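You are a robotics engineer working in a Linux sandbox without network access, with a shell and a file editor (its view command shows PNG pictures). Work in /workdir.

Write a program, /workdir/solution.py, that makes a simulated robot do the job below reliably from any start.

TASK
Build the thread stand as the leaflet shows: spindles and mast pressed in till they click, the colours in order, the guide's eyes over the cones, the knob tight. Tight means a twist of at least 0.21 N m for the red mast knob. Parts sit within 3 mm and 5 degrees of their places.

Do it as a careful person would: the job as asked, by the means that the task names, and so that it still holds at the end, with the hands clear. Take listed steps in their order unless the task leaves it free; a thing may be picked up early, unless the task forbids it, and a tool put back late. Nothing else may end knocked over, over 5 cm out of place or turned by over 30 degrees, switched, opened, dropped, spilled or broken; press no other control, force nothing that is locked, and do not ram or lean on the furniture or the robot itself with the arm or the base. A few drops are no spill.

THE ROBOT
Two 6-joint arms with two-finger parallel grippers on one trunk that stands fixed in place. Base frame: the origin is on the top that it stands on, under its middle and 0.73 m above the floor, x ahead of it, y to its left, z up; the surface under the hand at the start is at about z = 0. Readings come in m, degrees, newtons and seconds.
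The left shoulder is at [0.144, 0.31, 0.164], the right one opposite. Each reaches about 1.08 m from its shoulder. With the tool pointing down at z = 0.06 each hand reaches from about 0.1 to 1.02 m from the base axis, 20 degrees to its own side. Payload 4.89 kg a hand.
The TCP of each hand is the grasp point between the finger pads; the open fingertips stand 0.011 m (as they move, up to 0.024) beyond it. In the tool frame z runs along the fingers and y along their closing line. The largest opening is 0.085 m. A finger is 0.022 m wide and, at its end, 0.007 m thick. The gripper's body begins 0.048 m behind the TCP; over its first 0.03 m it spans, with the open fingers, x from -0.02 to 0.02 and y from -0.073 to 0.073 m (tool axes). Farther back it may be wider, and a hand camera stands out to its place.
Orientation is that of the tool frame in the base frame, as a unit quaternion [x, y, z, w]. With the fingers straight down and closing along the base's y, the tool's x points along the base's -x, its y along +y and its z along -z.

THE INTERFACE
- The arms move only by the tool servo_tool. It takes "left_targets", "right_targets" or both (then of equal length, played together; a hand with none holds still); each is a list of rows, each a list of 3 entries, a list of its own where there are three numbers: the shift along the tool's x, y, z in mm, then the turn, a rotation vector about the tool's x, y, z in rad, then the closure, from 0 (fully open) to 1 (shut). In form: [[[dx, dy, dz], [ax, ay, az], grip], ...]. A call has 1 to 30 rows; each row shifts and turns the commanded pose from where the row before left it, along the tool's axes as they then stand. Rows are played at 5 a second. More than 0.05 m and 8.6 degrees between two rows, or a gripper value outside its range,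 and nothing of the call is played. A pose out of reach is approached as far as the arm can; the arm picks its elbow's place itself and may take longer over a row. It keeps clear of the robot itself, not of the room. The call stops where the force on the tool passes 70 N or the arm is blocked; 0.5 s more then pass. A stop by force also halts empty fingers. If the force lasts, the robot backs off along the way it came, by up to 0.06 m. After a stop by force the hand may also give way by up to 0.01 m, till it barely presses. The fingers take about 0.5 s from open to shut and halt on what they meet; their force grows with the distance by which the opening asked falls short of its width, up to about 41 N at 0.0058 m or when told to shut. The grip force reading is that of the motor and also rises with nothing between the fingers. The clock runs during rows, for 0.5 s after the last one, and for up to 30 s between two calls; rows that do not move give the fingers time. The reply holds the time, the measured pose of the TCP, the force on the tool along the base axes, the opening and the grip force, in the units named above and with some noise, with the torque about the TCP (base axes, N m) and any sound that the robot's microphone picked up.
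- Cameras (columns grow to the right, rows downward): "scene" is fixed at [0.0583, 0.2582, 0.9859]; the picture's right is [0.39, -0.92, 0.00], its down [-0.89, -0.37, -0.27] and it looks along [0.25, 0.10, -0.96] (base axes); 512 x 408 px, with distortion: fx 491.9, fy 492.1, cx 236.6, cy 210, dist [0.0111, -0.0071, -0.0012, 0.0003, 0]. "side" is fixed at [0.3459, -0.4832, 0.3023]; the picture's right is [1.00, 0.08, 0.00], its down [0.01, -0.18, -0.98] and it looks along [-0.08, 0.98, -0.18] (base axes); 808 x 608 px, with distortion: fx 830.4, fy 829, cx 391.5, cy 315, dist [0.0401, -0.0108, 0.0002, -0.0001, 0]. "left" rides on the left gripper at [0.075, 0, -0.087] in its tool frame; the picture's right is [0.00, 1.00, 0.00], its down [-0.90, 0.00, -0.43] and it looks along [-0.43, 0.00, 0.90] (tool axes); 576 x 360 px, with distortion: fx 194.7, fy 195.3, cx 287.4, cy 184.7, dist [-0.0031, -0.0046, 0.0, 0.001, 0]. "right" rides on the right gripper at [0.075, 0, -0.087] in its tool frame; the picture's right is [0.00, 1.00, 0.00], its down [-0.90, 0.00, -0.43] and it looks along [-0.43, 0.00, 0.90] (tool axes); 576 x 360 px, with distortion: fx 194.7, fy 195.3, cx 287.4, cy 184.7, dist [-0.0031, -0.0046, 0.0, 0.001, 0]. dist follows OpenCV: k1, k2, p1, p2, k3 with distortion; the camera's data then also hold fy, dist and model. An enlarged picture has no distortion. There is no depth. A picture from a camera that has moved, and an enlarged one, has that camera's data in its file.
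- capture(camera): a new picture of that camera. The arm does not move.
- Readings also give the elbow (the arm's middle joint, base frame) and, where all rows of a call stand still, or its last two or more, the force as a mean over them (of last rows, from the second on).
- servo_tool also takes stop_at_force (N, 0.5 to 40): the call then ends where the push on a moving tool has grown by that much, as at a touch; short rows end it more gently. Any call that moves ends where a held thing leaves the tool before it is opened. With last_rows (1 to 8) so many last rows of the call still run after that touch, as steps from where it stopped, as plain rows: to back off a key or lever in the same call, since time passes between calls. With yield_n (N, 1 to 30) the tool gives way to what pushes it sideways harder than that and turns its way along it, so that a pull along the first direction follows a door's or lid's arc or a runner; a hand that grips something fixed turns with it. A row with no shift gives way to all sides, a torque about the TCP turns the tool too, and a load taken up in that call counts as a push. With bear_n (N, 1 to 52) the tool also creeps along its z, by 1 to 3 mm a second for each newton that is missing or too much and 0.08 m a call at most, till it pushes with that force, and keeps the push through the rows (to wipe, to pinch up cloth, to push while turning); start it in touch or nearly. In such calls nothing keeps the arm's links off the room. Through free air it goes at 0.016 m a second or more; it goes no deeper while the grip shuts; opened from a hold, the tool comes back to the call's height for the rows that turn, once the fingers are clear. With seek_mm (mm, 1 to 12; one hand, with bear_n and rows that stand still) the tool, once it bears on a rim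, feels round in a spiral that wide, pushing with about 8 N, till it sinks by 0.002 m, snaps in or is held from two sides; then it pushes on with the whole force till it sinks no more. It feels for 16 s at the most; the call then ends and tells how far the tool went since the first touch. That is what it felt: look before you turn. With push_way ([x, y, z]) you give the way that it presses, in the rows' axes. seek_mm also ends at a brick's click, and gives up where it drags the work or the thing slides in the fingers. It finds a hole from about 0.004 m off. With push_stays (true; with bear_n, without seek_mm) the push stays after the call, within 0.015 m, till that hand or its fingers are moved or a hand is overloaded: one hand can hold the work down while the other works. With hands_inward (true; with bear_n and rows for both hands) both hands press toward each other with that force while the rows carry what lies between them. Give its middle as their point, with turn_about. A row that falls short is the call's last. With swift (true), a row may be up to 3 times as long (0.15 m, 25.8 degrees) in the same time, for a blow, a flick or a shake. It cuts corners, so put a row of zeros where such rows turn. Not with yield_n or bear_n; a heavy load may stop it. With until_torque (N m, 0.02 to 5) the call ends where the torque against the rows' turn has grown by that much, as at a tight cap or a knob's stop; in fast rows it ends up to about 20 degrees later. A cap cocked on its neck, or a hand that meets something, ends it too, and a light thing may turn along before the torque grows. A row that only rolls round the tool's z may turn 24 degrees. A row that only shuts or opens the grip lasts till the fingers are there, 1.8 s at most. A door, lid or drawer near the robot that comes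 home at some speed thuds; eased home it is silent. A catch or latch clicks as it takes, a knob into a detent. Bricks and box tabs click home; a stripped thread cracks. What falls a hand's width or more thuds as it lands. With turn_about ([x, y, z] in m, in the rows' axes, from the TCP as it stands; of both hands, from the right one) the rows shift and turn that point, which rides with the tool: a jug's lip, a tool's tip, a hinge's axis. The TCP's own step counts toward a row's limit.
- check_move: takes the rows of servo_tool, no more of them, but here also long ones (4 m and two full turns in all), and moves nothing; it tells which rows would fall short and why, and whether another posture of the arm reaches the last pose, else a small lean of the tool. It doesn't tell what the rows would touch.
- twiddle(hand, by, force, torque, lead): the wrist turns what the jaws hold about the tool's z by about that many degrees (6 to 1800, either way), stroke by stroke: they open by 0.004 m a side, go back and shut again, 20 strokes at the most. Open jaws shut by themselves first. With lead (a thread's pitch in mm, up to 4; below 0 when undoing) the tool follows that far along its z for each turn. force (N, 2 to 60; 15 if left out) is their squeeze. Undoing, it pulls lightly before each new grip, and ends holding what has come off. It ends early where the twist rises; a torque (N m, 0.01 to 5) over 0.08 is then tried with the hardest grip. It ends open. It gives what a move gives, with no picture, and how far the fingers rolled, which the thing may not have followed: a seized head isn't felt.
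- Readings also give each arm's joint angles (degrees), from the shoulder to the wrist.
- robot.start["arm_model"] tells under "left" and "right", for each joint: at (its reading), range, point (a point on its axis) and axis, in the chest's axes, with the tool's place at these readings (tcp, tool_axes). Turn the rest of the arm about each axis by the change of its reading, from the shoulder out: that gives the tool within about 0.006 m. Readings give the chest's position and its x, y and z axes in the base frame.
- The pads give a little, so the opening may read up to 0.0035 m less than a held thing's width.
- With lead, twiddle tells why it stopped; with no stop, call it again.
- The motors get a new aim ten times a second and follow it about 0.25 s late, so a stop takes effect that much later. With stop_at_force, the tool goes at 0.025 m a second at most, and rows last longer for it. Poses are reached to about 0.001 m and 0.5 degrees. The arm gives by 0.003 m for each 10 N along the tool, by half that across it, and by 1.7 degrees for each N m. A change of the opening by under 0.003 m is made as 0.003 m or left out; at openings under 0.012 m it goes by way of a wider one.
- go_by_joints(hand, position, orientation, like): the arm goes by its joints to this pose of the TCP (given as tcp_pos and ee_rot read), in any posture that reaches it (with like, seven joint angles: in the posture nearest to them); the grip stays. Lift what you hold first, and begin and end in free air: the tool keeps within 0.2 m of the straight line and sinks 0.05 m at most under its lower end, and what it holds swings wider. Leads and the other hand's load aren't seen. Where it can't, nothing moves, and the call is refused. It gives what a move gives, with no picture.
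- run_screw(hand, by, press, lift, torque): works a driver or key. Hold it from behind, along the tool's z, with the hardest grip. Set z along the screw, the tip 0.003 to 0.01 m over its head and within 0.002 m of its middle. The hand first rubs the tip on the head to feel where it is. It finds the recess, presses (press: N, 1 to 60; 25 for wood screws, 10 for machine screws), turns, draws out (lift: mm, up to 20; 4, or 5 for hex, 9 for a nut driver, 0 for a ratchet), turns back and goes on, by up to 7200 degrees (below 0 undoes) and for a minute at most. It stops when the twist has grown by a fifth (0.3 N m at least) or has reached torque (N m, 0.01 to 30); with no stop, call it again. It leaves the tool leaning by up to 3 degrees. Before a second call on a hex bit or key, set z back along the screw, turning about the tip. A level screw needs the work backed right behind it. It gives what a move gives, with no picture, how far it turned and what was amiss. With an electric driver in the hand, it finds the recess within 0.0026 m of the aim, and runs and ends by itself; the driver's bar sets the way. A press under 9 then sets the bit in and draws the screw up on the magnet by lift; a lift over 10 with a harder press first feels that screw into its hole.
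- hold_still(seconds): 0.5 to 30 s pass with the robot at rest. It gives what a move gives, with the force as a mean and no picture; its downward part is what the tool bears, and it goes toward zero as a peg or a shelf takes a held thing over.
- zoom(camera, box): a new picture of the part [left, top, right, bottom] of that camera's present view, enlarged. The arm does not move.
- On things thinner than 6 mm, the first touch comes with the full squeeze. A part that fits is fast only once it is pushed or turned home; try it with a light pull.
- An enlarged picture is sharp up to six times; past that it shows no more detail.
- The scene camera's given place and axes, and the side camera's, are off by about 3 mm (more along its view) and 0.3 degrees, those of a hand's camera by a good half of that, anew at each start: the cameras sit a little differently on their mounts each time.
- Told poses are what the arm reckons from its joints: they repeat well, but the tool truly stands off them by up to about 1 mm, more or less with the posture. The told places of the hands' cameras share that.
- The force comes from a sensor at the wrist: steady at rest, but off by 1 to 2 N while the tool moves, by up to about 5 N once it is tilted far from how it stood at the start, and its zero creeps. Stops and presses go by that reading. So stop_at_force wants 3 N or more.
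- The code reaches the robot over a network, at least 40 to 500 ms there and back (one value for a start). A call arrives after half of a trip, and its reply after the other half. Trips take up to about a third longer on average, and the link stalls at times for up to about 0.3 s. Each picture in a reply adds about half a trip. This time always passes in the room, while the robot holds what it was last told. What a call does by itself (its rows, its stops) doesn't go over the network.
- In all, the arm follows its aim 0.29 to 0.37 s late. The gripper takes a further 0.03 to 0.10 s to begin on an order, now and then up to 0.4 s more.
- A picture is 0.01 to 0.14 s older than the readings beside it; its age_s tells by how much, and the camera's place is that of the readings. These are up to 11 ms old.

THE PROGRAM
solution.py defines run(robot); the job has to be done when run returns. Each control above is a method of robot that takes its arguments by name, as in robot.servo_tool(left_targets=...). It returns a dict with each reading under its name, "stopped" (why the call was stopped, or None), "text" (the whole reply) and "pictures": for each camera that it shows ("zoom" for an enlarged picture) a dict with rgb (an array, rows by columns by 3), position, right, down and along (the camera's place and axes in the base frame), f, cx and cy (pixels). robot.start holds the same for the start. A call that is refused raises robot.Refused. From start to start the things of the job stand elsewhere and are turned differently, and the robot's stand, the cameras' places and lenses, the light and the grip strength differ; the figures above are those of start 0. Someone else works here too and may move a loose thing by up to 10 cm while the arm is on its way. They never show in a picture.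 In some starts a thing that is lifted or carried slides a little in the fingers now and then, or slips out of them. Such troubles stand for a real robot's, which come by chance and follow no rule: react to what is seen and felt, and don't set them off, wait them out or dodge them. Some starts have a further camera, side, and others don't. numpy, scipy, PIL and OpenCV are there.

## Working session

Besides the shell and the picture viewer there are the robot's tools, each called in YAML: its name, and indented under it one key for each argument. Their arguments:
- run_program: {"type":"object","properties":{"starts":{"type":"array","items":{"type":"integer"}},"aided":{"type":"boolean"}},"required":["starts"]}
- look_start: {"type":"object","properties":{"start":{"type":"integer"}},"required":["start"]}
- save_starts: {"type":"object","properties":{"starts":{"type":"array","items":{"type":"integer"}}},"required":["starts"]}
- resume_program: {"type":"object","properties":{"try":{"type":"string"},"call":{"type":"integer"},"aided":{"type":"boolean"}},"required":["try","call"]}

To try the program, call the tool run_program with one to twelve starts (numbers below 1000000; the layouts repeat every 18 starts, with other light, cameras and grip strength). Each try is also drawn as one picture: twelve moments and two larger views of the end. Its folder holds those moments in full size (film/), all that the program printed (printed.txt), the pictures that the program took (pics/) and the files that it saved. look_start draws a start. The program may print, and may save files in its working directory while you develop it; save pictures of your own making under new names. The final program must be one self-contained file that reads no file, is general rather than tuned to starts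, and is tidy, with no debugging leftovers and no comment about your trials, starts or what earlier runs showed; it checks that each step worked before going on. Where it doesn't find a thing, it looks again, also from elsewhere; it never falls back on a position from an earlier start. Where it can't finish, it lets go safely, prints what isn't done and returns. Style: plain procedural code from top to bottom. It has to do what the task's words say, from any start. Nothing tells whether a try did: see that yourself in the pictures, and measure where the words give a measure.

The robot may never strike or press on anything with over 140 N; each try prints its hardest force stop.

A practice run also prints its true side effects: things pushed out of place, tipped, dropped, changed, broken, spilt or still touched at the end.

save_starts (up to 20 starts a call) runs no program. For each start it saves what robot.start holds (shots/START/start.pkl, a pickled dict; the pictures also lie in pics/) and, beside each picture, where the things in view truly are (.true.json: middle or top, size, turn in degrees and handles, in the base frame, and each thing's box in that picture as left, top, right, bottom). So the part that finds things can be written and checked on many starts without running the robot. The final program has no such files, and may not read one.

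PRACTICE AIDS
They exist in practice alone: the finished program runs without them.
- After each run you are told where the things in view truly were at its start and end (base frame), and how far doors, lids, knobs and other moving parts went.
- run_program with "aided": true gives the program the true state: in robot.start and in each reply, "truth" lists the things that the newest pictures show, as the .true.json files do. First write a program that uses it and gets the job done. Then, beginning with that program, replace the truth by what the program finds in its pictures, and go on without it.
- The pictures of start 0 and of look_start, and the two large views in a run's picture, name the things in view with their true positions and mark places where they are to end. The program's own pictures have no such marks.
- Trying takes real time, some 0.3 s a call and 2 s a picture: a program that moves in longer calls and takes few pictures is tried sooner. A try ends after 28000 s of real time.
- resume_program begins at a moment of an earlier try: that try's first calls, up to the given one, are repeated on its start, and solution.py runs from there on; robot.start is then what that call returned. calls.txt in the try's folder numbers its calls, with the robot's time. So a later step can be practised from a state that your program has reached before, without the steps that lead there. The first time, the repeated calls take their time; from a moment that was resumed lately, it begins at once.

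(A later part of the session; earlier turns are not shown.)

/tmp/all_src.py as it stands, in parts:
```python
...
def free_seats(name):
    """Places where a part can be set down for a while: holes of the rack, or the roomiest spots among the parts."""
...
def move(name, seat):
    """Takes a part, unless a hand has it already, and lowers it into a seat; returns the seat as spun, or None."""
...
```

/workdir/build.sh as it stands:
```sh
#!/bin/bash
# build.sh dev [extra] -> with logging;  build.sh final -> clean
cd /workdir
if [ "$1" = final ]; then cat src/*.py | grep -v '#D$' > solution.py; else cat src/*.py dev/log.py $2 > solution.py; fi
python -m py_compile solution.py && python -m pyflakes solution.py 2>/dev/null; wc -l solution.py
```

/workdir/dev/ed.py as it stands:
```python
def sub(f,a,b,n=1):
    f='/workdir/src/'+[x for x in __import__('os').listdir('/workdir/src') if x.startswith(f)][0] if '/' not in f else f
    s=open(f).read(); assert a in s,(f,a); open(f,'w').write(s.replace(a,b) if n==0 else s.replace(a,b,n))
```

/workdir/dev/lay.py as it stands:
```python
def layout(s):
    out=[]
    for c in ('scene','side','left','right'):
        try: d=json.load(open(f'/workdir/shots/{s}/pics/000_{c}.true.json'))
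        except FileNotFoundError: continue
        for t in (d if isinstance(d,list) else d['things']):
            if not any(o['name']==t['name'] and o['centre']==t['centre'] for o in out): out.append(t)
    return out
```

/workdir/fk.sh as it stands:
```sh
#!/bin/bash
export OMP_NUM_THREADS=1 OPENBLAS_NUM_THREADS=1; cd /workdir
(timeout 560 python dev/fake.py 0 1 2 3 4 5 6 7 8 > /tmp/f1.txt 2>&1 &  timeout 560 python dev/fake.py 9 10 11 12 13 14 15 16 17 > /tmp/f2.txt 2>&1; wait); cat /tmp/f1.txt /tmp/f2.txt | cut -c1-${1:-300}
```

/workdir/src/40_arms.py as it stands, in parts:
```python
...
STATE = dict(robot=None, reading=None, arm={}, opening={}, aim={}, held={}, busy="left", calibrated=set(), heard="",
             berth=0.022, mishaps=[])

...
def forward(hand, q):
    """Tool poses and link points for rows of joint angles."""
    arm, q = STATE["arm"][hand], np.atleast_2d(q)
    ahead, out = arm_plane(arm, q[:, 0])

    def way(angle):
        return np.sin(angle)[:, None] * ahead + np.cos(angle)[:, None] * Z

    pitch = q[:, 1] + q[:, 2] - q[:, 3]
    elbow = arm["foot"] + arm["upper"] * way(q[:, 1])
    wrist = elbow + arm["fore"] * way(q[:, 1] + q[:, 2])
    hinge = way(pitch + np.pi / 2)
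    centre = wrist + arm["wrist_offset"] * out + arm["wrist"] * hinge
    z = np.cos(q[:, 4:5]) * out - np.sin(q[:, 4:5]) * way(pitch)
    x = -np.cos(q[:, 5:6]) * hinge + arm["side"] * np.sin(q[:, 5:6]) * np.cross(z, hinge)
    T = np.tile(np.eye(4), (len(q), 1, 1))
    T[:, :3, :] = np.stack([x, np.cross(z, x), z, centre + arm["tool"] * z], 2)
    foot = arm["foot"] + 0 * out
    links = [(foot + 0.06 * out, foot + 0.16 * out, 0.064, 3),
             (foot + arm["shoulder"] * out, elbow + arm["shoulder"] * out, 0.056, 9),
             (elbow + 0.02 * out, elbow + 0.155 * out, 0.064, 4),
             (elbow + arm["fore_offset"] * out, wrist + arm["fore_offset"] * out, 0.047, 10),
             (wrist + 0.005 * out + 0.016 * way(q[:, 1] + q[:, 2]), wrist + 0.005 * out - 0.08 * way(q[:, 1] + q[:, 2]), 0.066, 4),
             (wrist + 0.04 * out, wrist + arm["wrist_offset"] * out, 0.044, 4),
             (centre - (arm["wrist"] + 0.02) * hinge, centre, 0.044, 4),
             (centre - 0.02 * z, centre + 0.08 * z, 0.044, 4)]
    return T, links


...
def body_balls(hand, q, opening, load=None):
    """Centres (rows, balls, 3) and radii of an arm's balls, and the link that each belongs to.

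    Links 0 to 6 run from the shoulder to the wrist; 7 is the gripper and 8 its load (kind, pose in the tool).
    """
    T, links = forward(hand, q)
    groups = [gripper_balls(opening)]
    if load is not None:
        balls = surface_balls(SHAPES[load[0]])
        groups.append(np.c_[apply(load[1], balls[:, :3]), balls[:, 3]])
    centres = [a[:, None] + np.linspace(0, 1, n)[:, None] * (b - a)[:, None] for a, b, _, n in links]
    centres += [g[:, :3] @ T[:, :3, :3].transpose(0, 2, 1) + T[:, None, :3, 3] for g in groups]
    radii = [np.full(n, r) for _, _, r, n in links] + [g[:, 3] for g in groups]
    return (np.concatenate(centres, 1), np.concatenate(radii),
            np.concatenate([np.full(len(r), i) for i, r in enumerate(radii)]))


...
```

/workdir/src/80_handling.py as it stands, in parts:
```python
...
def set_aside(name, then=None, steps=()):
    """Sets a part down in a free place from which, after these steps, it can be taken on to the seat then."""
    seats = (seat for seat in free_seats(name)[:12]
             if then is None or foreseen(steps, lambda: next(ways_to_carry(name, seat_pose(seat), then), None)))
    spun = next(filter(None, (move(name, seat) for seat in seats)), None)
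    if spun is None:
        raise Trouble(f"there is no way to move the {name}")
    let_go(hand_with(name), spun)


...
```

```bash
cd /workdir; cat src/10_geometry.py src/20_shapes.py src/30_vision.py
```

```text
"""Builds the thread stand: spindles, cone holders, cones, mast, guide and knob, in the leaflet's order.

Parts are found by fitting their edge models to pictures. Every grasp and path is planned against a model of
both arms and of what was seen on the table. Lengths are in metres, angles in radians, poses are 4x4 matrices.
"""
from contextlib import suppress
from itertools import islice, product

import cv2
import numpy as np
from scipy.fft import fft2, ifft2
from scipy.spatial.transform import Rotation

MM = 0.001
DEG = np.pi / 180
X, Y, Z = np.eye(3)
HANDS = ("left", "right")


# ---------------------------------------------------------------- poses

def turn(axis, angle):
    return Rotation.from_rotvec(np.asarray(axis, float) * angle).as_matrix()


def pose(position=(0, 0, 0), rotation=np.eye(3)):
    T = np.eye(4)
    T[:3, :3] = rotation
    T[:3, 3] = position
    return T


def inverse(T):
    return pose(-T[:3, :3].T @ T[:3, 3], T[:3, :3].T)


def apply(T, points):
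    return np.asarray(points) @ T[:3, :3].T + T[:3, 3]


def shifted(T, by):
    return pose(T[:3, 3] + by, T[:3, :3])


def rotvec(R):
    return Rotation.from_matrix(R).as_rotvec()


def spin(degrees):
    return pose(rotation=turn(Z, degrees * DEG))


def yaw_of(T):
    return np.arctan2(T[1, 0], T[0, 0])


def lean_of(T):
    return np.arccos(np.clip(T[2, 2], -1, 1))


def levelled(T):
    return pose(T[:3, 3] * [1, 1, 0], turn(Z, yaw_of(T)))


def unit(v):
    return v / np.maximum(np.linalg.norm(v, axis=-1, keepdims=True), 1e-12)


def distance(a, b):
    return float(np.linalg.norm(a[:3, 3] - b[:3, 3]))


def angle_between(a, b):
    return float(np.linalg.norm(rotvec(a[:3, :3].T @ b[:3, :3])))


def spun_like(T, like, step):
    """The pose T, spun about its own z by whole steps (degrees) till it is most like another."""
    R = T[:3, :3].T @ like[:3, :3]
    return T @ spin(step * round(np.arctan2(R[1, 0] - R[0, 1], R[0, 0] + R[1, 1]) / DEG / step))


def between(A, B, share):
    """The pose at this share of the straight way from A to B."""
    return pose(A[:3, 3] + share * (B[:3, 3] - A[:3, 3]),
                A[:3, :3] @ turn(rotvec(A[:3, :3].T @ B[:3, :3]), share))


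# ---------------------------------------------------------------- shapes of the parts (given in mm)
# A shape holds edge points with their directions, tapers (whose outlines depend on the view),
# convex solids that hide what is behind them, and blocks (boxes and cylinders) for collision checks.

def shape(points=(), tangents=(), tapers=(), solids=(), blocks=()):
    return dict(points=np.reshape(points, (-1, 3)), tangents=np.reshape(tangents, (-1, 3)),
                tapers=list(tapers), solids=list(solids), blocks=list(blocks))


def join(*shapes):
    return shape(np.vstack([s["points"] for s in shapes]), np.vstack([s["tangents"] for s in shapes]),
                 *[sum((s[key] for s in shapes), []) for key in ("tapers", "solids", "blocks")])


def moved(s, T):
    R = T[:3, :3]
    return shape(apply(T, s["points"]), s["tangents"] @ R.T,
                 [(apply(T, a), ra, apply(T, b), rb) for a, ra, b, rb in s["tapers"]],
                 [(n @ R.T, d + n @ R.T @ T[:3, 3]) for n, d in s["solids"]],
                 [(T @ frame, half, is_round) for frame, half, is_round in s["blocks"]])


def at(s, x=0, y=0, z=0):
    return moved(s, pose(np.array([x, y, z]) * MM))


def line(a, b, step=2.5):
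    a, b = np.array(a, float), np.array(b, float)
    n = max(1, int(np.linalg.norm(b - a) / step))
    return shape((a + np.outer((np.arange(n) + 0.5) / n, b - a)) * MM, np.tile(unit(b - a), (n, 1)))


def outline(corners, z, step=2.5):
    return join(*[line((*a, z), (*b, z), step) for a, b in zip(corners, corners[1:] + corners[:1])])


def ring(radius, z):
    a = np.linspace(0, 2 * np.pi, int(np.clip(radius * 2.2, 16, 48)), endpoint=False)
    return shape(np.stack([radius * np.cos(a), radius * np.sin(a), z + 0 * a], 1) * MM,
                 np.stack([-np.sin(a), np.cos(a), 0 * a], 1))


def rectangle(wide, deep):
    return [(-wide / 2, -deep / 2), (wide / 2, -deep / 2), (wide / 2, deep / 2), (-wide / 2, deep / 2)]


def prism(corners, z0, z1):
    """The solid over a convex outline that runs counterclockwise."""
    c = np.array(corners, float)
    side = unit(np.roll(c, -1, 0) - c)
    normals = np.stack([side[:, 1], -side[:, 0], 0 * side[:, 0]], 1)
    return shape(solids=[(np.vstack([normals, Z, -Z]), np.r_[(normals[:, :2] * c).sum(1), z1, -z0] * MM)])


def block(wide, deep, z0, z1, is_round=False):
    return shape(blocks=[(pose(Z * (z0 + z1) / 2 * MM), np.array([wide, deep, z1 - z0]) / 2 * MM, is_round)])


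def bar(wide, deep, z0, z1, step=2.5):
    c = rectangle(wide, deep)
    return join(outline(c, z0, step), outline(c, z1, step), prism(c, z0, z1), block(wide, deep, z0, z1),
                *[line((*p, z0), (*p, z1), 1.5 * step) for p in c])


def taper(r0, z0, r1, z1):
    a = np.linspace(0, 2 * np.pi, 12, endpoint=False)
    slope = (r0 - r1) / (z1 - z0)
    normals = np.stack([np.cos(a), np.sin(a), slope + 0 * a], 1)
    solid = (np.vstack([normals, Z, -Z]), np.r_[0 * a + 0.96 * r0 + slope * z0, z1, -z0] * MM)
    wide = 2 * max(r0, r1)
    return join(shape(tapers=[(Z * z0 * MM, r0 * MM, Z * z1 * MM, r1 * MM)], solids=[solid]),
                block(wide, wide, z0, z1, True))


def disc(r0, z0, r1, z1):
    return join(taper(r0, z0, r1, z1), ring(r0, z0), ring(r1, z1))


def rounded(corners, radii):
    """An outline whose corners are replaced by arcs."""
    c = np.array(corners, float)
    out = []
    for before, here, after, radius in zip(np.roll(c, 1, 0), c, np.roll(c, -1, 0), radii):
        u, v = unit(before - here), unit(after - here)
        half = np.arccos(u @ v) / 2
        middle = here + unit(u + v) * radius / np.sin(half)
        first = np.arctan2(*(here + u * radius / np.tan(half) - middle)[::-1])
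        for a in first + np.linspace(0, np.pi - 2 * half, 2 + int((np.pi - 2 * half) / 0.35)):
            out.append(tuple(middle + radius * np.array([np.cos(a), np.sin(a)])))
    return out


def below(s, z):
    """The same shape, hiding nothing above z, so that the rim of a chamfered hole stays in view."""
    return dict(s, solids=[(n, np.r_[d[:-2], z * MM, d[-1]]) for n, d in s["solids"]])


SOCKET_X, SOCKET_Y, MAST_Y = (-68, 0, 68), -24.6, 39.4      # on the base, whose y points to the mast
RACK_X = (-75.5, -25.5, 24.5, 77.5)                         # three spindles, then the mast
PLATE = rounded([(-105, -62.5), (105, -62.5), (105, 27.3), (29.7, 62.5), (-29.7, 62.5), (-105, 27.3)],
                [22, 30, 20, 20, 20, 20])
BOSS = join(below(taper(13, 16, 12, 33.6), 31.5), ring(12, 33.6), ring(5.15, 32.4))
EYE = join(disc(9, 0, 9, 9), ring(2.8, 9), ring(2.8, 0))
LOBES = [tuple((15 + 0.85 * np.cos(8 * a)) * np.array([np.cos(a), np.sin(a)])) for a in np.arange(48) * np.pi / 24]
SHAPES = {
    "base": join(outline(PLATE, 14, 5), prism(PLATE, 0, 14), at(block(210, 90, 0, 16), 0, -17.5),
                 at(block(130, 36, 0, 16), 0, 45), *[at(BOSS, x, SOCKET_Y) for x in SOCKET_X],
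                 at(join(below(bar(24.8, 24.8, 16, 42), 39.5), outline(rectangle(14.5, 14.5), 40.3)), 0, MAST_Y)),
    "spindle": join(dict(taper(5, 1, 5, 89), blocks=[]), block(10, 10, 0, 90, True), ring(5, 1), ring(5, 89), ring(4.1, 90)),
    "holder": join(disc(28, 0, 28, 4), taper(17, 4, 17, 17), taper(17, 17, 13.5, 36), ring(17, 4),
                   ring(13.5, 36), ring(5.4, 36), ring(5.4, 0)),
    "cone": join(taper(26, 0, 26, 6), ring(26, 0), taper(26, 6, 20, 95), ring(20, 95), disc(10.5, 95, 9, 108),
                 ring(5.9, 108)),
    "mast": join(bar(14, 14, 0, 200, 4), bar(10, 10, 200, 216), taper(2.9, 216, 2.9, 228), ring(2.2, 228)),
    "guide": join(bar(25, 25, 0, 18), outline(rectangle(10.5, 10.5), 18), at(bar(12, 43, 0, 8), 0, -34),
                  *[at(bar(51, 9.7, 0, 8.3), x, -64) for x in (-34, 34)], *[at(EYE, x, -64) for x in SOCKET_X]),
    "knob": join(outline(LOBES, 19.5), outline(LOBES, 5), dict(taper(14.2, 5, 14.2, 19.5), tapers=[], blocks=[]),
                 block(32, 32, 0, 20, True)),
    "rack": bar(210, 60, 0, 34, 6),
    "drum": join(disc(43, 0, 43, 3), taper(36, 3, 36, 52), ring(33, 52), ring(11.5, 52)),
    "roll": join(disc(48, 0, 48, 48), ring(37, 48)),
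    "leaflet": join(moved(join(outline(rectangle(420, 305), 0, 10), prism(rectangle(420, 305), -2, 0),
                               block(420, 305, -40, 0)), pose((0, 0.0763, 0.132), turn(X, 60 * DEG))),
                    at(block(420, 90, 0, 180), 0, 148)),
}


# ---------------------------------------------------------------- fitting shapes to pictures

MOUNTS = {}       # camera -> correction of its told pose, in its own axes


def make_view(name, picture):
    """A picture without distortion, with its camera's pose."""
    rgb, f, middle = picture["rgb"], picture["f"], np.array([picture["cx"], picture["cy"]])
    if "dist" in picture:
        lens = np.array([[f, 0, middle[0]], [0, picture.get("fy", f), middle[1]], [0, 0, 1]])
        ideal = np.array([[f, 0, middle[0]], [0, f, middle[1]], [0, 0, 1]])
        maps = cv2.initUndistortRectifyMap(lens, np.array(picture["dist"]), None, ideal, rgb.shape[1::-1], 5)
        rgb = cv2.remap(rgb, *maps, cv2.INTER_CUBIC, borderMode=cv2.BORDER_REPLICATE)
    axes = np.stack([picture["right"], picture["down"], picture["along"]], 1)
    told = pose(picture["position"], Rotation.from_matrix(axes).as_matrix())
    image = cv2.GaussianBlur(rgb.astype(np.float32), (0, 0), 0.7)
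    gx, gy = cv2.Scharr(image, -1, 1, 0) / 32, cv2.Scharr(image, -1, 0, 1) / 32
    grain = float(np.median(np.sqrt((gx ** 2 + gy ** 2).sum(2))))
    return dict(name=name, image=image, gx=gx, gy=gy, grain=max(grain, 0.8), f=f, middle=middle, told=told,
                camera=told @ MOUNTS.setdefault(name, np.eye(4)), size=np.array(rgb.shape[1::-1]), hiders=[], mask=None)


def project(view, points):
    """Pixels and depths of points."""
    p = (points - view["camera"][:3, 3]) @ view["camera"][:3, :3]
    return view["middle"] + view["f"] * p[..., :2] / np.maximum(p[..., 2:], 1e-3), p[..., 2]


def unproject(view, pixels, height):
    """Where the rays through pixels meet a level plane."""
    pixels = np.asarray(pixels, float)
    rays = np.concatenate([(pixels - view["middle"]) / view["f"], np.ones(pixels.shape[:-1] + (1,))], -1)
    rays = rays @ view["camera"][:3, :3].T
    eye = view["camera"][:3, 3]
    return eye + rays * ((height - eye[2]) / np.minimum(rays[..., 2:], -1e-3))


def sample(image, pixels):
    flat = pixels.reshape(len(pixels), -1, 2).astype(np.float32)
    values = cv2.remap(image, flat, None, cv2.INTER_LINEAR, borderMode=cv2.BORDER_REPLICATE)
    return values.reshape(pixels.shape[:-1] + image.shape[2:])


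def hidden(points, eye, solids):
    """Which points cannot be seen from the eye because of these solids."""
    out = np.zeros(len(points), bool)
    for normals, offsets in solids:
        start = points @ normals.T - (offsets - 0.25 * MM)
        end = eye @ normals.T - (offsets - 0.25 * MM)
        with np.errstate(divide="ignore", invalid="ignore"):
            cross = start / (start - end)
        enter = np.where(start > 0, np.where(end > 0, 2, cross), 0).max(1)
        leave = np.where(end > 0, np.where(start > 0, -1, cross), 1).min(1)
        out |= enter < leave
    return out


def in_sight(view, points, solids=()):
    pixels, depth = project(view, points)
    seen = (depth > 0.02) & (pixels > 3).all(1) & (pixels < view["size"] - 4).all(1)
    if view["mask"] is not None:
        seen[seen] = view["mask"][pixels[seen, 1].astype(int), pixels[seen, 0].astype(int)] == 0
    seen[seen] = ~hidden(points[seen], view["camera"][:3, 3], list(solids) + view["hiders"])
    return seen


def edges_of(s, eye):
    """Edge points and directions of a shape, with the outlines of its tapers as seen from the eye."""
    points, tangents = [s["points"]], [s["tangents"]]
    for a, ra, b, rb in s["tapers"]:
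        length = np.linalg.norm(b - a)
        axis, slope = (b - a) / length, (ra - rb) / length
        along = (eye - a) @ axis
        across = eye - a - along * axis
        cosine = (ra - slope * along) / max(np.linalg.norm(across), 1e-6)
        if abs(cosine) < 0.98:
            n = max(1, int(length / (3 * MM)))
            for sign in (-1, 1):
                out = cosine * unit(across) + sign * np.sqrt(1 - cosine ** 2) * np.cross(axis, unit(across))
                run = b + rb * out - a - ra * out
                points.append(a + ra * out + np.outer((np.arange(n) + 0.5) / n, run))
                tangents.append(np.tile(unit(run), (n, 1)))
    return np.vstack(points), np.vstack(tangents)


def visible_edges(view, s, others=()):
    """Visible edge points of a placed shape, their directions, and their share of what could be in view."""
    eye = view["camera"][:3, 3]
    points, tangents = edges_of(s, eye)
    facing = ~hidden(points, eye, s["solids"]) & (np.abs((unit(points - eye) * tangents).sum(1)) < 0.97)
    points, tangents = points[facing], tangents[facing]
    seen = in_sight(view, points, others)
    return points[seen], tangents[seen], seen.mean() if len(seen) else 0.0


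def edge_pixels(view, points, tangents):
    """Pixels, normals in the picture, and pixels per metre of edge points."""
    pixels, depth = project(view, points)
    way = unit(project(view, points + 1e-4 * tangents)[0] - pixels)
    return pixels, np.stack([way[:, 1], -way[:, 0]], 1), view["f"] / depth


def seek_edges(view, pixels, normals, reach):
    """For each pixel, the offset along its normal to the likeliest edge within reach, and that edge's strength."""
    steps = np.arange(-np.ceil(reach) - 1, np.ceil(reach) + 1.1, 0.5 if reach < 6 else 1.0)
    ways = np.stack([-normals[:, 1], normals[:, 0]], 1)
    slope = 0
    for aside in (-1.5, 0, 1.5):
        spots = (pixels + aside * ways)[:, None] + steps[:, None] * normals[:, None]
        slope = slope + (sample(view["gx"], spots) * normals[:, None, :1]
                         + sample(view["gy"], spots) * normals[:, None, 1:]) / 3
    power = np.linalg.norm(slope, axis=2) / view["grain"]
    before, here, after = power[:, :-2], power[:, 1:-1], power[:, 2:]
    peaks = np.where((here >= before) & (here > after), here, 0)
    best = (peaks / (peaks + 4) * np.exp(-0.7 * (steps[1:-1] / reach) ** 2)).argmax(1)
    a, b, c = (v[np.arange(len(best)), best] for v in (before, here, after))
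    offsets = steps[1:-1][best] + (steps[1] - steps[0]) * np.clip(0.5 * (a - c) / np.minimum(a - 2 * b + c, -1e-6), -1, 1)
    return offsets, peaks[np.arange(len(best)), best]


def edge_terms(view, points, tangents, reach):
    """Weighted equations that pull edge points onto the picture's edges: a gradient per point and a misfit."""
    pixels, normals, scale = edge_pixels(view, points, tangents)
    reach = max(reach * float(np.median(scale)), 2.0)
    offsets, power = seek_edges(view, pixels, normals, reach)
    weights = np.clip((power - 1.2) / 3, 0, 1) * np.maximum(1 - (offsets / (reach + 0.5)) ** 2, 0) ** 2
    inside = np.concatenate([normals, -((pixels - view["middle"]) * normals).sum(1, keepdims=True) / view["f"]], 1)
    gradients = scale[:, None] * inside @ view["camera"][:3, :3].T
    noise = np.hypot(max(1.5, reach / 2), 0.4 * MM * scale)
    return gradients * (np.sqrt(weights) / noise)[:, None], offsets * np.sqrt(weights) / noise


def twisted(T, twist):
    return pose(T[:3, 3] + twist[:3], turn(twist[3:], 1) @ T[:3, :3])


def twist_between(A, B):
    return np.r_[B[:3, 3] - A[:3, 3], rotvec(B[:3, :3] @ A[:3, :3].T)]


def stiffness(spread):
    return np.diag(1 / (np.reshape(spread, (-1, 6)) * np.repeat([MM, DEG], 3)).ravel() ** 2)


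def fit(s, T, views, spread, reaches=(3, 2, 1.2, 0.8, 0.6), others=(), axes=np.eye(3), pivot=(0, 0, 0)):
    """Moves a shape from pose T till its edges lie on those of the views.

    spread says how far the pivot may shift along, and the shape turn about, each of the axes (mm and degrees).
    """
    s, T = at(s, *-np.array(pivot) / MM), T @ pose(pivot)
    frame = np.kron(np.eye(2), axes)
    prior = frame @ stiffness(spread) @ frame.T
    first = T
    for reach in reaches:
        placed = moved(s, T)
        edges = [(view, apply(inverse(T), p), t @ T[:3, :3])
                 for view in views for p, t, _ in [visible_edges(view, placed, others)] if len(p)]
        for _ in range(3):
            H, g = prior, -prior @ twist_between(first, T)
            for view, points, tangents in edges:
                points = apply(T, points)
                gradients, misfit = edge_terms(view, points, tangents @ T[:3, :3].T, reach * MM)
                J = np.hstack([gradients, np.cross(points - T[:3, 3], gradients)])
                H, g = H + J.T @ J, g + J.T @ misfit
            T = twisted(T, np.linalg.solve(H, g))
    return T @ pose(-np.array(pivot))


def agreement(s, T, views, others=()):
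    """How well the views show a shape at T (0 to 1), and how many full sights of it they amount to."""
    total = weight = sights = 0.0
    for view in views:
        points, tangents, share = visible_edges(view, moved(s, T), others)
        if len(points) >= 8:
            pixels, normals, scale = edge_pixels(view, points, tangents)
            near = max(1.0, 0.5 * MM * float(np.median(scale)))
            offsets, power = seek_edges(view, pixels, normals, near)
            hits = np.clip((power - 1.2) / 1.5, 0, 1) * (np.abs(offsets) < near)
            sharp = share * min(float(np.median(scale)), 2000)
            total, weight, sights = total + sharp * hits.mean(), weight + sharp, sights + share
    return total / max(weight, 1e-9), sights


def calibrate(shapes, poses, views, trust, reaches):
    """Finds how the cameras truly sit, together with the poses of shapes on the table that their views show."""
    cameras = sorted({view["name"] for view in views})
    first = poses = list(poses) + [MOUNTS[name] for name in cameras]
    prior = stiffness([[30, 30, 0.5, 0.15, 0.15, 10]] * len(shapes) + [
        trust * np.array([2, 2, 2, 0.2, 0.2, 0.2] if name in HANDS else [4, 4, 12, 0.4, 0.4, 0.4]) for name in cameras])
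    for reach in reaches:
        placed = [moved(s, T) for s, T in zip(shapes, poses)]
        edges = [(i, view, apply(inverse(poses[i]), p), t @ poses[i][:3, :3]) for i in range(len(shapes)) for view in views
                 for p, t, _ in [visible_edges(view, placed[i], sum((o["solids"] for o in placed if o is not placed[i]), []))]
                 if len(p)]
        for _ in range(3):
            H, g = prior.copy(), -prior @ np.concatenate([twist_between(A, B) for A, B in zip(first, poses)])
            for i, view, points, tangents in edges:
                points, j = apply(poses[i], points), len(shapes) + cameras.index(view["name"])
                far = reach * MM * (1 if view["name"] in HANDS else 1.8)
                gradients, misfit = edge_terms(view, points, tangents @ poses[i][:3, :3].T, far)
                own = gradients @ view["camera"][:3, :3]
                J = np.hstack([gradients, np.cross(points - poses[i][:3, 3], gradients),
                               -own, -np.cross(apply(inverse(view["camera"]), points), own)])
                columns = np.r_[6 * i:6 * i + 6, 6 * j:6 * j + 6]
                H[np.ix_(columns, columns)] += J.T @ J
                g[columns] += J.T @ misfit
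            poses = [twisted(T, step) for T, step in zip(poses, np.linalg.solve(H, g).reshape(-1, 6))]
            MOUNTS.update(zip(cameras, poses[len(shapes):]))
            for view in views:
                view["camera"] = view["told"] @ MOUNTS[view["name"]]
    return poses[:len(shapes)]


def redness(s, T, views):
    """How much red outweighs green on a shape, from -1 to 1."""
    colours = [np.ones((1, 3))]
    for view in views:
        points = visible_edges(view, moved(s, T))[0]
        if len(points):
            pixels = project(view, points)[0]
            colours.append(sample(view["image"], (pixels + pixels.mean(0))[:, None] / 2)[:, 0])
    colours = np.vstack(colours) + 4
    return float(np.median((colours[:, 0] - colours[:, 1]) / (colours[:, 0] + colours[:, 1])))
```

```bash
cd /workdir; cat dev/ed.py; cat > /tmp/e.py <<'EOF'
exec(open('dev/ed.py').read())
sub('40', '''    foot = arm["foot"] + 0 * out
    links = [(foot + 0.06 * out, foot + 0.16 * out, 0.064, 3),
             (foot + arm["shoulder"] * out, elbow + arm["shoulder"] * out, 0.056, 9),
             (elbow + 0.02 * out, elbow + 0.155 * out, 0.064, 4),
             (elbow + arm["fore_offset"] * out, wrist + arm["fore_offset"] * out, 0.047, 10),
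             (wrist + 0.005 * out + 0.016 * way(q[:, 1] + q[:, 2]), wrist + 0.005 * out - 0.08 * way(q[:, 1] + q[:, 2]), 0.066, 4),
             (wrist + 0.04 * out, wrist + arm["wrist_offset"] * out, 0.044, 4),
             (centre - (arm["wrist"] + 0.02) * hinge, centre, 0.044, 4),
             (centre - 0.02 * z, centre + 0.08 * z, 0.044, 4)]
    return T, links
''', '''    foot, fore = arm["foot"] + 0 * out, way(q[:, 1] + q[:, 2])
    return T, [(0, foot + 0.06 * out, foot + 0.165 * out, 0.072, 3),
               (1, foot + arm["shoulder"] * out, elbow + arm["shoulder"] * out, 0.058, 9),
               (2, elbow + 0.02 * out, elbow + 0.155 * out, 0.064, 4),
               (3, elbow + arm["fore_offset"] * out, wrist + arm["fore_offset"] * out, 0.047, 10),
               (3, wrist + 0.005 * out - 0.08 * fore, wrist + 0.005 * out + 0.016 * fore, 0.066, 4),
               (4, wrist + 0.04 * out, wrist + arm["wrist_offset"] * out, 0.044, 4),
               (5, centre - (arm["wrist"] + 0.02) * hinge, centre, 0.044, 4),
               (6, centre - 0.02 * z, centre + 0.08 * z, 0.044, 4)]
''')
sub('40', '''"""Tool poses and link points for rows of joint angles."""''', '''"""For rows of joint angles: the tool's poses, and the arm as rods (link, ends, radius, number of balls)."""''')
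sub('40', '''    T, links = forward(hand, q)
    groups''', '''    T, rods = forward(hand, q)
    groups''')
sub('40', '''for a, b, _, n in links]
    centres +=''', '''for _, a, b, _, n in rods]
    centres +=''')
sub('40', '''    radii = [np.full(n, r) for _, _, r, n in links] + [g[:, 3] for g in groups]
    return (np.concatenate(centres, 1), np.concatenate(radii),
            np.concatenate([np.full(len(r), i) for i, r in enumerate(radii)]))''', '''    radii = [np.full(n, r) for *_, r, n in rods] + [g[:, 3] for g in groups]
    links = [np.full(len(r), link) for link, r in zip([rod[0] for rod in rods] + [7, 8], radii)]
    return np.concatenate(centres, 1), np.concatenate(radii), np.concatenate(links)''')
sub('40', 'berth=0.022', 'berth=0.0')
EOF
python /tmp/e.py; grep -n "forward(" src/* dev/*.py | grep -v "\[0\]" | head; ./build.sh dev; time ./fk.sh 200
```

```text
def sub(f,a,b,n=1):
    f='/workdir/src/'+[x for x in __import__('os').listdir('/workdir/src') if x.startswith(f)][0] if '/' not in f else f
    s=open(f).read(); assert a in s,(f,a); open(f,'w').write(s.replace(a,b) if n==0 else s.replace(a,b,n))
src/40_arms.py:42:def forward(hand, q):
src/40_arms.py:143:    T, rods = forward(hand, q)
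2014 solution.py
0 L0|sp L15|sp L15|sp R30|ho R0|ho R0|ho R0|te R0|cr R0|pi R0|ma R30|gu R0|kn R0 sim 556 cpu 30
1 |sp L15|sp L15|sp L15|ho L30|ho L30|ho L30|te R0|cr R0|pi R0|ma R15|gu R0|kn R15 R0 sim 546 cpu 28
2 |sp R15|sp R0|sp R15|ho R0|ho R0|ho R15|te R0|cr R0|pi R0|ma R15|gu R0|kn R30 R0 sim 511 cpu 29
3 |sp L15|sp L0|sp L0|ho L0|ho L0|ho L15|pi L0|te L15|cr L0|ma L0|gu L0|kn L15 R0 sim 534 cpu 27
4 |sp L15|sp L0|sp L0|ho L0|ho L0|ho L15|te L15|cr L0|pi L0|ma L15|gu L15|kn R30 R0 sim 534 cpu 34
5 |sp L15|sp L0|sp L15|ho L0|ho L15|ho L30|pi L0|cr L0|te R0|ma R15|gu R0|kn R30 R0 sim 555 cpu 31
6 |sp L15|sp L0|sp R0|ho R0|ho R0|ho R0|pi R0|cr R0|te R0|ma R30|gu R0|kn R30 R0 sim 538 cpu 32
7 |sp L15|sp L0|sp L15|ho L30|ho L0|ho L30|te R0|cr R0|pi R0|ma R30|gu R0|kn R15 R0 sim 546 cpu 37
8 |sp L15|sp L0|sp L15|ho L0|ho L30|ho R15|te R0|cr R0|pi R15|ma L0|gu L0|kn L30 R0 sim 562 cpu 26
9 |sp L15|sp L15|sp L15|ho L30|ho L30|ho L30|te L15|cr L15|pi L0|ma R30|gu R30|kn R15 R0 sim 546 cpu 30
10 R15|sp R15|sp R15|sp R15|ho R0|ho R0|ho R0|te R0|cr R0|pi R0|ma R30|gu R0|kn R0 sim 527 cpu 28
11 |sp L15|sp L0|sp L15|ho L0|ho L15|ho L30|te L0|cr L0|pi L0|ma L15|gu L15|kn L30 R0 sim 528 cpu 29
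12 |sp R15|sp R15|sp R15|ho R0|ho R0|ho R0|te R0|cr R0|pi R0|ma R15|gu R0|kn L0 sim 504 cpu 29
13 |sp L0|sp L15|sp R30|ho R0|ho R0|ho R0|te R0|cr R0|pi R0|ma R30|gu R0|kn R15 R0 sim 544 cpu 35
14 |sp L15|sp L15|sp L30|ho L30|ho L15|ho L30|te L0|cr L15|pi L30|ma L15|gu L0|kn <there is no way to move the knob> !|kn !|kn !|kn !|kn !|kn !|kn ! <Not done: knob> sim 299 cpu 73
15 |sp L15|sp R0|sp R0|ho R0|ho R0|ho R0|pi R0|cr R0|te R0|ma R15|gu R0|kn R30 R0 sim 564 cpu 34
16 |sp R15|sp R0|sp R0|ho R0|ho R0|ho R30|te R15|cr R0|pi R0|ma R15|gu R0|kn R15x R15x R30 R0 sim 539 cpu 31
17 |sp L15|sp L0|sp L15|ho L0|ho L30|ho L30|te L0|cr L0|pi L0|ma L15|gu L15|kn R30 R0 sim 541 cpu 34
real	5m25.967s
user	9m48.136s
sys	0m0.857s
```

```bash
cd /workdir; cat dev/why.py; cat dev/fake.py
```

```text
exec(open('/workdir/dev/fake.py').read())
def parts(scene,q):
    centres, radii, link = body_balls(scene["hand"], q, scene["opening"], scene["load"])
    heights, hand = centres[..., 2] - radii, link >= 7
    wide = radii + np.select([link == 8, link == 7], [0.002, 0.026], 0.014)
    g=(block_gaps(centres, scene["blocks"]) - radii); b=(block_gaps(centres[:, link >= 2], SHAPES["posts"]["blocks"]) - wide[link >= 2])
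    r={f'things/{link[g.min(0).argmin()]}':g.min(),'table':(heights * np.where(radii < 0.007, 4, 1)).min(),f'body/{link[link>=2][b.min(0).argmin()]}':b.min(),
       'upper':ball_gaps(centres[:, link >= 5], wide[link >= 5], centres[:, link <= 1], radii[link <= 1]).min(),'fore':ball_gaps(centres[:, hand], wide[hand], centres[:, link == 3], radii[link == 3]).min()}
    k=min(r,key=r.get); return r[k],k
def table(name,T,rise):
    for h in HANDS:
        sc=setting(h,[name],alone=True,opening=open_for(name),load=None); o=[]
        for tilt in TILTS:
            best=(-9,'ik')
            for yaw in ((90,270) if name=='guide' else range(0,360,GRIPS[kind_of(name)]['same'])):
                A=T@grip_of(name,yaw,tilt); p=straight(h,backed(name,A),A,shifted(A,Z*rise),step=.025)
                if p is not None: best=max(best,parts(sc,p))
            o.append(f'{tilt}:{best[0]*1e3:.0f} {best[1]}')
        _print('  ',h,' | '.join(o))
_bring=bring
def bring(name,seat):
    if name==WHO:
        _print('pick',show(THINGS[name]['T'])); table(name,THINGS[name]['T'],LIFT); _print('put',show(seat_pose(seat))); table(name,seat_pose(seat),seat['depth']+HOVER); raise SystemExit
    return _bring(name,seat)
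if sys.argv[0].endswith('why.py'):
    WHO=sys.argv[2]; st=setup(int(sys.argv[1])); ROOM['cameras'].clear(); run(Fake(st))
exec(open('/workdir/dev/off.py').read())
OUT=[]
class Fake:
    class Refused(Exception): pass
    def __init__(s,st): s.start=st; s.r=dict(st); s.t=0
    def reply(s,**k): s.r=dict(s.r,t=s.t,stopped=None,text=''); return dict(s.r,**k)
    def servo_tool(s,**k):
        h='left' if 'left_targets' in k else 'right'; T=tool_pose(h); rows=k[h+'_targets']; assert 1<=len(rows)<=30
        for d,a,g in rows:
            assert np.linalg.norm(d)<=50 and np.linalg.norm(a)<=8.6*DEG,(d,a)
            T=T@pose(np.array(d)*MM,turn(a,1))
        if k.get('stop_at_force') and g==1 and h not in STATE['held']: T=shifted(T,Z*.004)
        s.t+=.7+.2*len(rows); q=solve_joints(h,T)
        if q is None: OUT.append('NOIK'); q=joints(h)
        w=.085*(1-g)
        if g==1:
            near=[n for n in THINGS if kind_of(n) in GRIPS and np.linalg.norm(apply(THINGS[n]['T'],pinch_point(n))-apply(T,Z*.015))<.02]
            w=STATE['held'][h]['width'] if h in STATE['held'] else GRIPS[kind_of(near[-1])]['width']*MM if near else 0
        s.r=dict(s.r); s.r.update({h+'_tcp_pos':T[:3,3].tolist(),h+'_ee_rot':Rotation.from_matrix(T[:3,:3]).as_quat().tolist(),h+'_joint angles':(np.insert(q,2,0)/DEG).tolist(),h+'_width':w})
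        if 'bear_n' in k: return s.reply(text='heard: snap')
        if k.get('stop_at_force') and g==1: return s.reply(stopped='force')
        if 'until_torque' in k: return s.reply(**{h+'_wrist_torque':[0,0,.3]})
        return s.reply()
    def check_move(s,**k): assert len(next(iter(k.values())))<=30; return dict(text='')
    def twiddle(s,**k): s.t+=160; return s.reply(text='torque asked')
def sighting(hand,name,T,*a,**k): return 1,1,T
def look_around(h): pass
def sight_mast(h): pass
def measure_grip(h): pass
def calibrate_closely(hand):
    eyes=[]
    while len(eyes)<3 and look_at(THINGS["base"]["T"][:3,3],0.18,eyes,[hand]): pass
    if len(eyes)<3: OUT.append(f'cal{len(eyes)}')
    STATE['calibrated'].add(hand)
def survey(st):
    for h in HANDS: slide(h,shifted(tool_pose(h),Z*max(.34-tool_pose(h)[2,3],0)))
    ROOM["area"]=cv2.convexHull(np.vstack([corners_of(placed_shape(n)) for n in standing(BYSTANDERS)])[:,:2].astype(np.float32))
    TWEAK()
def TWEAK(): pass
def log(*a):
    if a[0]=='== step': OUT.append('|'+a[1][:2])
    if a[0]=='  way': OUT.append(a[2][0].upper()+a[3][5:]+('' if all(a[4]) else 'x'))
    if a[0]=='!! trouble': OUT.append('!')
_print=print
def print(*a): OUT.append('<'+str(a[0])+'>') if 'is built' not in str(a[0]) and '<'+str(a[0])+'>' not in OUT else None
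if sys.argv[0].endswith('fake.py'):
  for l in map(int,sys.argv[1:]):
    st=setup(l); ROOM['cameras'].clear(); OUT.clear(); t0=time.time(); r=Fake(st); run(r)
    _print(l,' '.join(OUT).replace(' |','|'),f'sim {r.t:.0f} cpu {time.time()-t0:.0f}',flush=True)
```

```bash
cd /workdir; export OMP_NUM_THREADS=1; cat dev/off.py; (timeout 300 python dev/why.py 14 knob; python dev/lay.py 14 2>/dev/null | head -30)
```

```text
exec(open('/workdir/dev/tools.py').read()); exec(open('/workdir/dev/lay.py').read())
KIND={'thread stand base':'base','black cone holder':'holder','steel spindle':'spindle','square mast':'mast','white thread guide':'guide','red mast knob':'knob','spindle block':'rack','pink thread cone':'cone','cream thread cone':'cone','teal thread cone':'cone'}
def log(*a): pass
def snap(*a): pass
def log_held(*a): pass
def log_call(*a): pass
def dev_begin(*a): pass
def truth_things(truth):
    out={};n={}
    for t in truth:
        k=KIND.get(t['name']);c=t['centre']
        if not k: continue
        T=P(c[0],c[1],c[2]-t['size'][2]/2,t['yaw'])
        if k=='guide': T=T@pose((0,.0295,0))
        if k in('rack',): T=T@P(0,0,0,90)
        name=t['name'].split()[0]+' cone' if k=='cone' else k
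        if k in('holder','spindle'):
            if any(distance(T,o['T'])<.004 for nn,o in out.items() if k in nn): continue
            n[k]=n.get(k,0)+1; name=f'{k} {n[k]}'
        out[name]=dict(T=T,on='rack' if k in('spindle','mast') else None,lost=False)
    return out
def setup(s):
    st=pickle.load(open(f'/workdir/shots/{s}/start.pkl','rb')); THINGS.clear(); ROOM['cameras'].clear(); STATE['held'].clear(); STATE['calibrated'].clear()
    STATE.update(reading=dict(st),busy='left'); read_arm_model(st); read_cameras(st)
    for h in HANDS: STATE['opening'][h]=.085
    tru=layout(s); THINGS.update(truth_things(tru))
    if 'rack' not in THINGS: note('rack2',THINGS['mast']['T']@P(0,0,-.01,90)@P(-RACK_X[3]*MM,0,0)); THINGS['rack']=THINGS.pop('rack2')
    drum=[t for t in tru if t['name']=='red drum'][0]['centre']; ROOM['wall']=drum[1]+.75-.003; ROOM['back']=drum[0]+.312
    L=[t for t in tru if 'leaflet' in t['name']]
    note('leaflet 1',(P(*L[0]['centre'][:2],0,L[0]['yaw']) if L else P(.62,drum[1]+.4,0,-90))@P(0,-.0965,0))
    note('leaflet 2',P(.5,drum[1]-.2,0,-90)); note('drum',P(*drum[:2],0)); note('roll',P(drum[0]-.135,drum[1],0))
    return st
DATA={s%18:f for f in glob.glob('/workdir/runs/01[23]_start*/log.pkl') for s in [int(f.split('start')[1].split('/')[0])]}
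def survey_views(l,names=HANDS):
    return [revive(v) for v in pickle.load(open(DATA[l],'rb')) if v['name'] in names]
pick (460.0,670.0,0.0) yaw 116.0 lean 0.0
   left 0:-11 things/3 | 15:17 things/7 | 30:12 fore | -15:22 things/0 | 45:-8 fore | -30:12 fore | 60:-35 fore | -45:-8 fore
   right 0:-9000 ik | 15:-9000 ik | 30:-9000 ik | -15:-9000 ik | 45:-9000 ik | -30:-9000 ik | 60:-9000 ik | -45:-9000 ik
put (282.1,479.3,240.0) yaw -3.0 lean 0.0
   left 0:4 things/0 | 15:19 things/7 | 30:19 things/7 | -15:19 things/7 | 45:17 things/7 | -30:19 things/7 | 60:17 things/7 | -45:18 things/7
   right 0:-9000 ik | 15:-9000 ik | 30:19 things/7 | -15:-9000 ik | 45:18 things/7 | -30:19 things/7 | 60:18 things/7 | -45:18 things/7
```

```bash
cd /workdir; cat dev/x11.py; ls runs | tail -8; cat runs/023*/printed.txt | tail -30; cat dev/log.py
```

```text
def run(robot):
    STATE.update(robot=robot, reading=robot.start, opening={hand: 0.085 for hand in HANDS})
    read_arm_model(robot.start); ROOM['wall']=0.7
    def go(h,T):
        slide(h,T,0.03); settle(h,T)
    STATE['opening']['right']=0
    R=tool_pose('right'); go('right',pose((0.42,-0.1,0.45),R[:3,:3])); go('right',facing((0.25,0.12,0.38),np.pi))
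    log(np.round(joints('left')/DEG,1))
    arm=STATE['arm']['left']; ahead,out=arm_plane(arm,joints('left')[0]); W=forward('left',joints('left'))[1][3][1][0]-arm['fore_offset']*out
    log(W,ahead,out,arm['fore_offset'],arm['wrist_offset'],arm['wrist'],arm['tool'])
    res={}; W=arm['foot']; log(W)
    for f in (-25,0,25,45,60,75,90,105):
        row=[]
        for o in (110,138,165,190,210,230,245,260,275):
            pass
            p=W+(f*ahead+o*out)*MM
            A=facing(p+Z*(.185+fingertip(0)),np.pi*1.05)
            poses=[pose((*tool_pose('right')[:2,3],A[2,3]),A[:3,:3]),A]+[shifted(A,-Z*.007*(i+1)) for i in range(28)]
            t=robot.check_move(right_targets=rows_along('right',poses,tool_pose('right')))['text']
            pass
            import re
            m=re.search(r'rows? (\d+)',t) if 'fall short' in t else None
            row.append(f'{185-7*(int(m[1])-2):4d}'+('' if 'other arm' in t else '?') if m else '   -'); res[f,o]=t
        log(f'{f:5d}',*row)
    pickle.dump(res,open('res.pkl','wb'))
019_start5
019_start6
019_start7
019_start8
020_start0
021_start0
022_start0
023_start0


# ---- dev logging
import pickle, time
DEV = dict(n=0, truth={}, snaps=[], t0=time.time())
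def show(T): return f"({T[0,3]*1e3:.1f},{T[1,3]*1e3:.1f},{T[2,3]*1e3:.1f}) y{yaw_of(T)/DEG:.1f} l{lean_of(T)/DEG:.1f}"
def log(*a):
    with open('log.txt', 'a') as f: print(*a, file=f)
def log_truth(truth):
    if isinstance(truth, dict): truth = sum([v if isinstance(v, list) else v['things'] for v in truth.values()], [])
    if truth: DEV['last'] = truth
    for t in truth or []:
        seen = DEV['truth'].setdefault(t['name'], [])
        key = np.r_[t['centre'], t.get('tilt', 0) * 5e-4]
        if not any(np.abs(key - k).max() < 0.0025 for k in seen):
            seen.append(key)
            if DEV['n'] > 16: log('      TRUE', t['name'], t['centre'], t['yaw'], t.get('tilt'))
def log_call(control, arguments, reply):
    DEV['n'] += 1
    log_truth(reply.get('truth'))
    if control in ('capture', 'zoom'): return
    if control == 'check_move':
        if 'fall short' in reply['text']: log('    check_move:', reply['text'][:300].replace('\n', ' '))
        return
    h = arguments.get('hand') or next((k.split('_')[0] for k in arguments if k.endswith('_targets')), 'left')
    extra = [l[:110] for l in reply['text'].split('\n') if not l.startswith(('t:', 'left_', 'right_', 'chest', 'left joints', 'right joints', 'truth'))]
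    extra = [l.split(';')[0].replace('the force on the tool changed by as much as was asked', 'FORCE') for l in extra]
    opts = {k: v for k, v in arguments.items() if not k.endswith('_targets') and k not in ('push_way', 'hand')}
    log(f"    #{DEV['n']} t{reply['t']:.0f} {h[0]} n{len(arguments.get(h + '_targets', []))}", opts or '', np.round(np.array(reply[h + '_tcp_pos']) * 1e3, 1).tolist(),
        'F', reply[h + '_ft_force'], f"w{reply[h + '_width'] * 1e3:.1f}", extra or '')
def snap(what, name, view, T0, T, share, sights):
    d = twist_between(T0, T) / np.repeat([MM, DEG], 3)
    log(f"  {what} #{DEV['n']} {name} a{share:.2f} s{sights:.2f} {show(T)} d{np.round(d, 1).tolist()}")
    slim = {k: v for k, v in view.items() if k not in ('gx', 'gy', 'image', 'mask')}
    slim['mask'] = cv2.imencode('.png', view['mask'])[1]
    with open('snaps.pkl', 'ab') as f:
        pickle.dump(dict(n=DEV['n'], what=what, name=name, view=slim, T0=T0, T=T, things={k: dict(v) for k, v in THINGS.items()}, room=dict(ROOM), mounts=dict(MOUNTS),
                         held={k: dict(v) for k, v in STATE['held'].items()}, opening=dict(STATE['opening']), arm=STATE['arm'],
                         reading={k: v for k, v in STATE['reading'].items() if k not in ('pictures', 'truth')}), f)
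KINDWORD = dict(spindle='steel spindle', holder='black cone holder', cone='thread cone', mast='square mast', guide='white thread guide', knob='red mast knob')
MIDDLE = dict(spindle=(0, 0, .045), holder=(0, 0, .018), cone=(0, 0, .054), mast=(0, 0, .114), guide=(0, -.0295, .009), knob=(0, 0, .01))
def log_held(hand):
    load = STATE['held'][hand]; k = kind_of(load['name']); T = tool_pose(hand) @ load['grip']; c = apply(T, MIDDLE[k])
    ts = [t for t in DEV.get('last', []) if KINDWORD[k] in t['name']]
    if ts:
        t = min(ts, key=lambda t: np.linalg.norm(t['centre'] - c))
        log('      HELD', load['name'], 'true-believed', np.round((t['centre'] - c) * 1e3).tolist(), 'tilt true', t.get('tilt'), f'believed {lean_of(T)/DEG:.1f}')
def dev_begin(robot):
    log_truth(robot.start.get('truth'))
```

```bash
cd /workdir; export OMP_NUM_THREADS=1; cat > /tmp/e.py <<'EOF'
exec(open('dev/ed.py').read())
sub('40', 'foot + 0.165 * out, 0.072, 3', 'foot + 0.162 * out, 0.068, 3')
sub('80', '''    seats = (seat for seat in free_seats(name)[:12]
''', '''    seats = (seat for seat in free_seats(name)[:40]
''')
sub('80', '''(move(name, seat) for seat in seats)), None)''', '''(move(name, seat) for seat in islice(seats, 8))), None)''')
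EOF
python /tmp/e.py; ./build.sh dev; (timeout 300 python dev/why.py 14 knob & timeout 300 python dev/fake.py 14; wait)
```

```text
2014 solution.py
pick (460.0,670.0,0.0) yaw 116.0 lean 0.0
   left 0:-11 things/3 | 15:17 things/7 | 30:12 fore | -15:25 table | 45:-8 fore | -30:12 fore | 60:-35 fore | -45:-8 fore
   right 0:-9000 ik | 15:-9000 ik | 30:-9000 ik | -15:-9000 ik | 45:-9000 ik | -30:-9000 ik | 60:-9000 ik | -45:-9000 ik
put (282.1,479.3,240.0) yaw -3.0 lean 0.0
   left 0:7 body/2 | 15:19 things/7 | 30:19 things/7 | -15:19 things/7 | 45:17 things/7 | -30:19 things/7 | 60:17 things/7 | -45:18 things/7
   right 0:-9000 ik | 15:-9000 ik | 30:19 things/7 | -15:-9000 ik | 45:18 things/7 | -30:19 things/7 | 60:18 things/7 | -45:18 things/7
14 |sp L15|sp L15|sp L30|ho L30|ho L15|ho L30|te L0|cr L15|pi L30|ma L15|gu L0|kn L15 L0 sim 506 cpu 69
```

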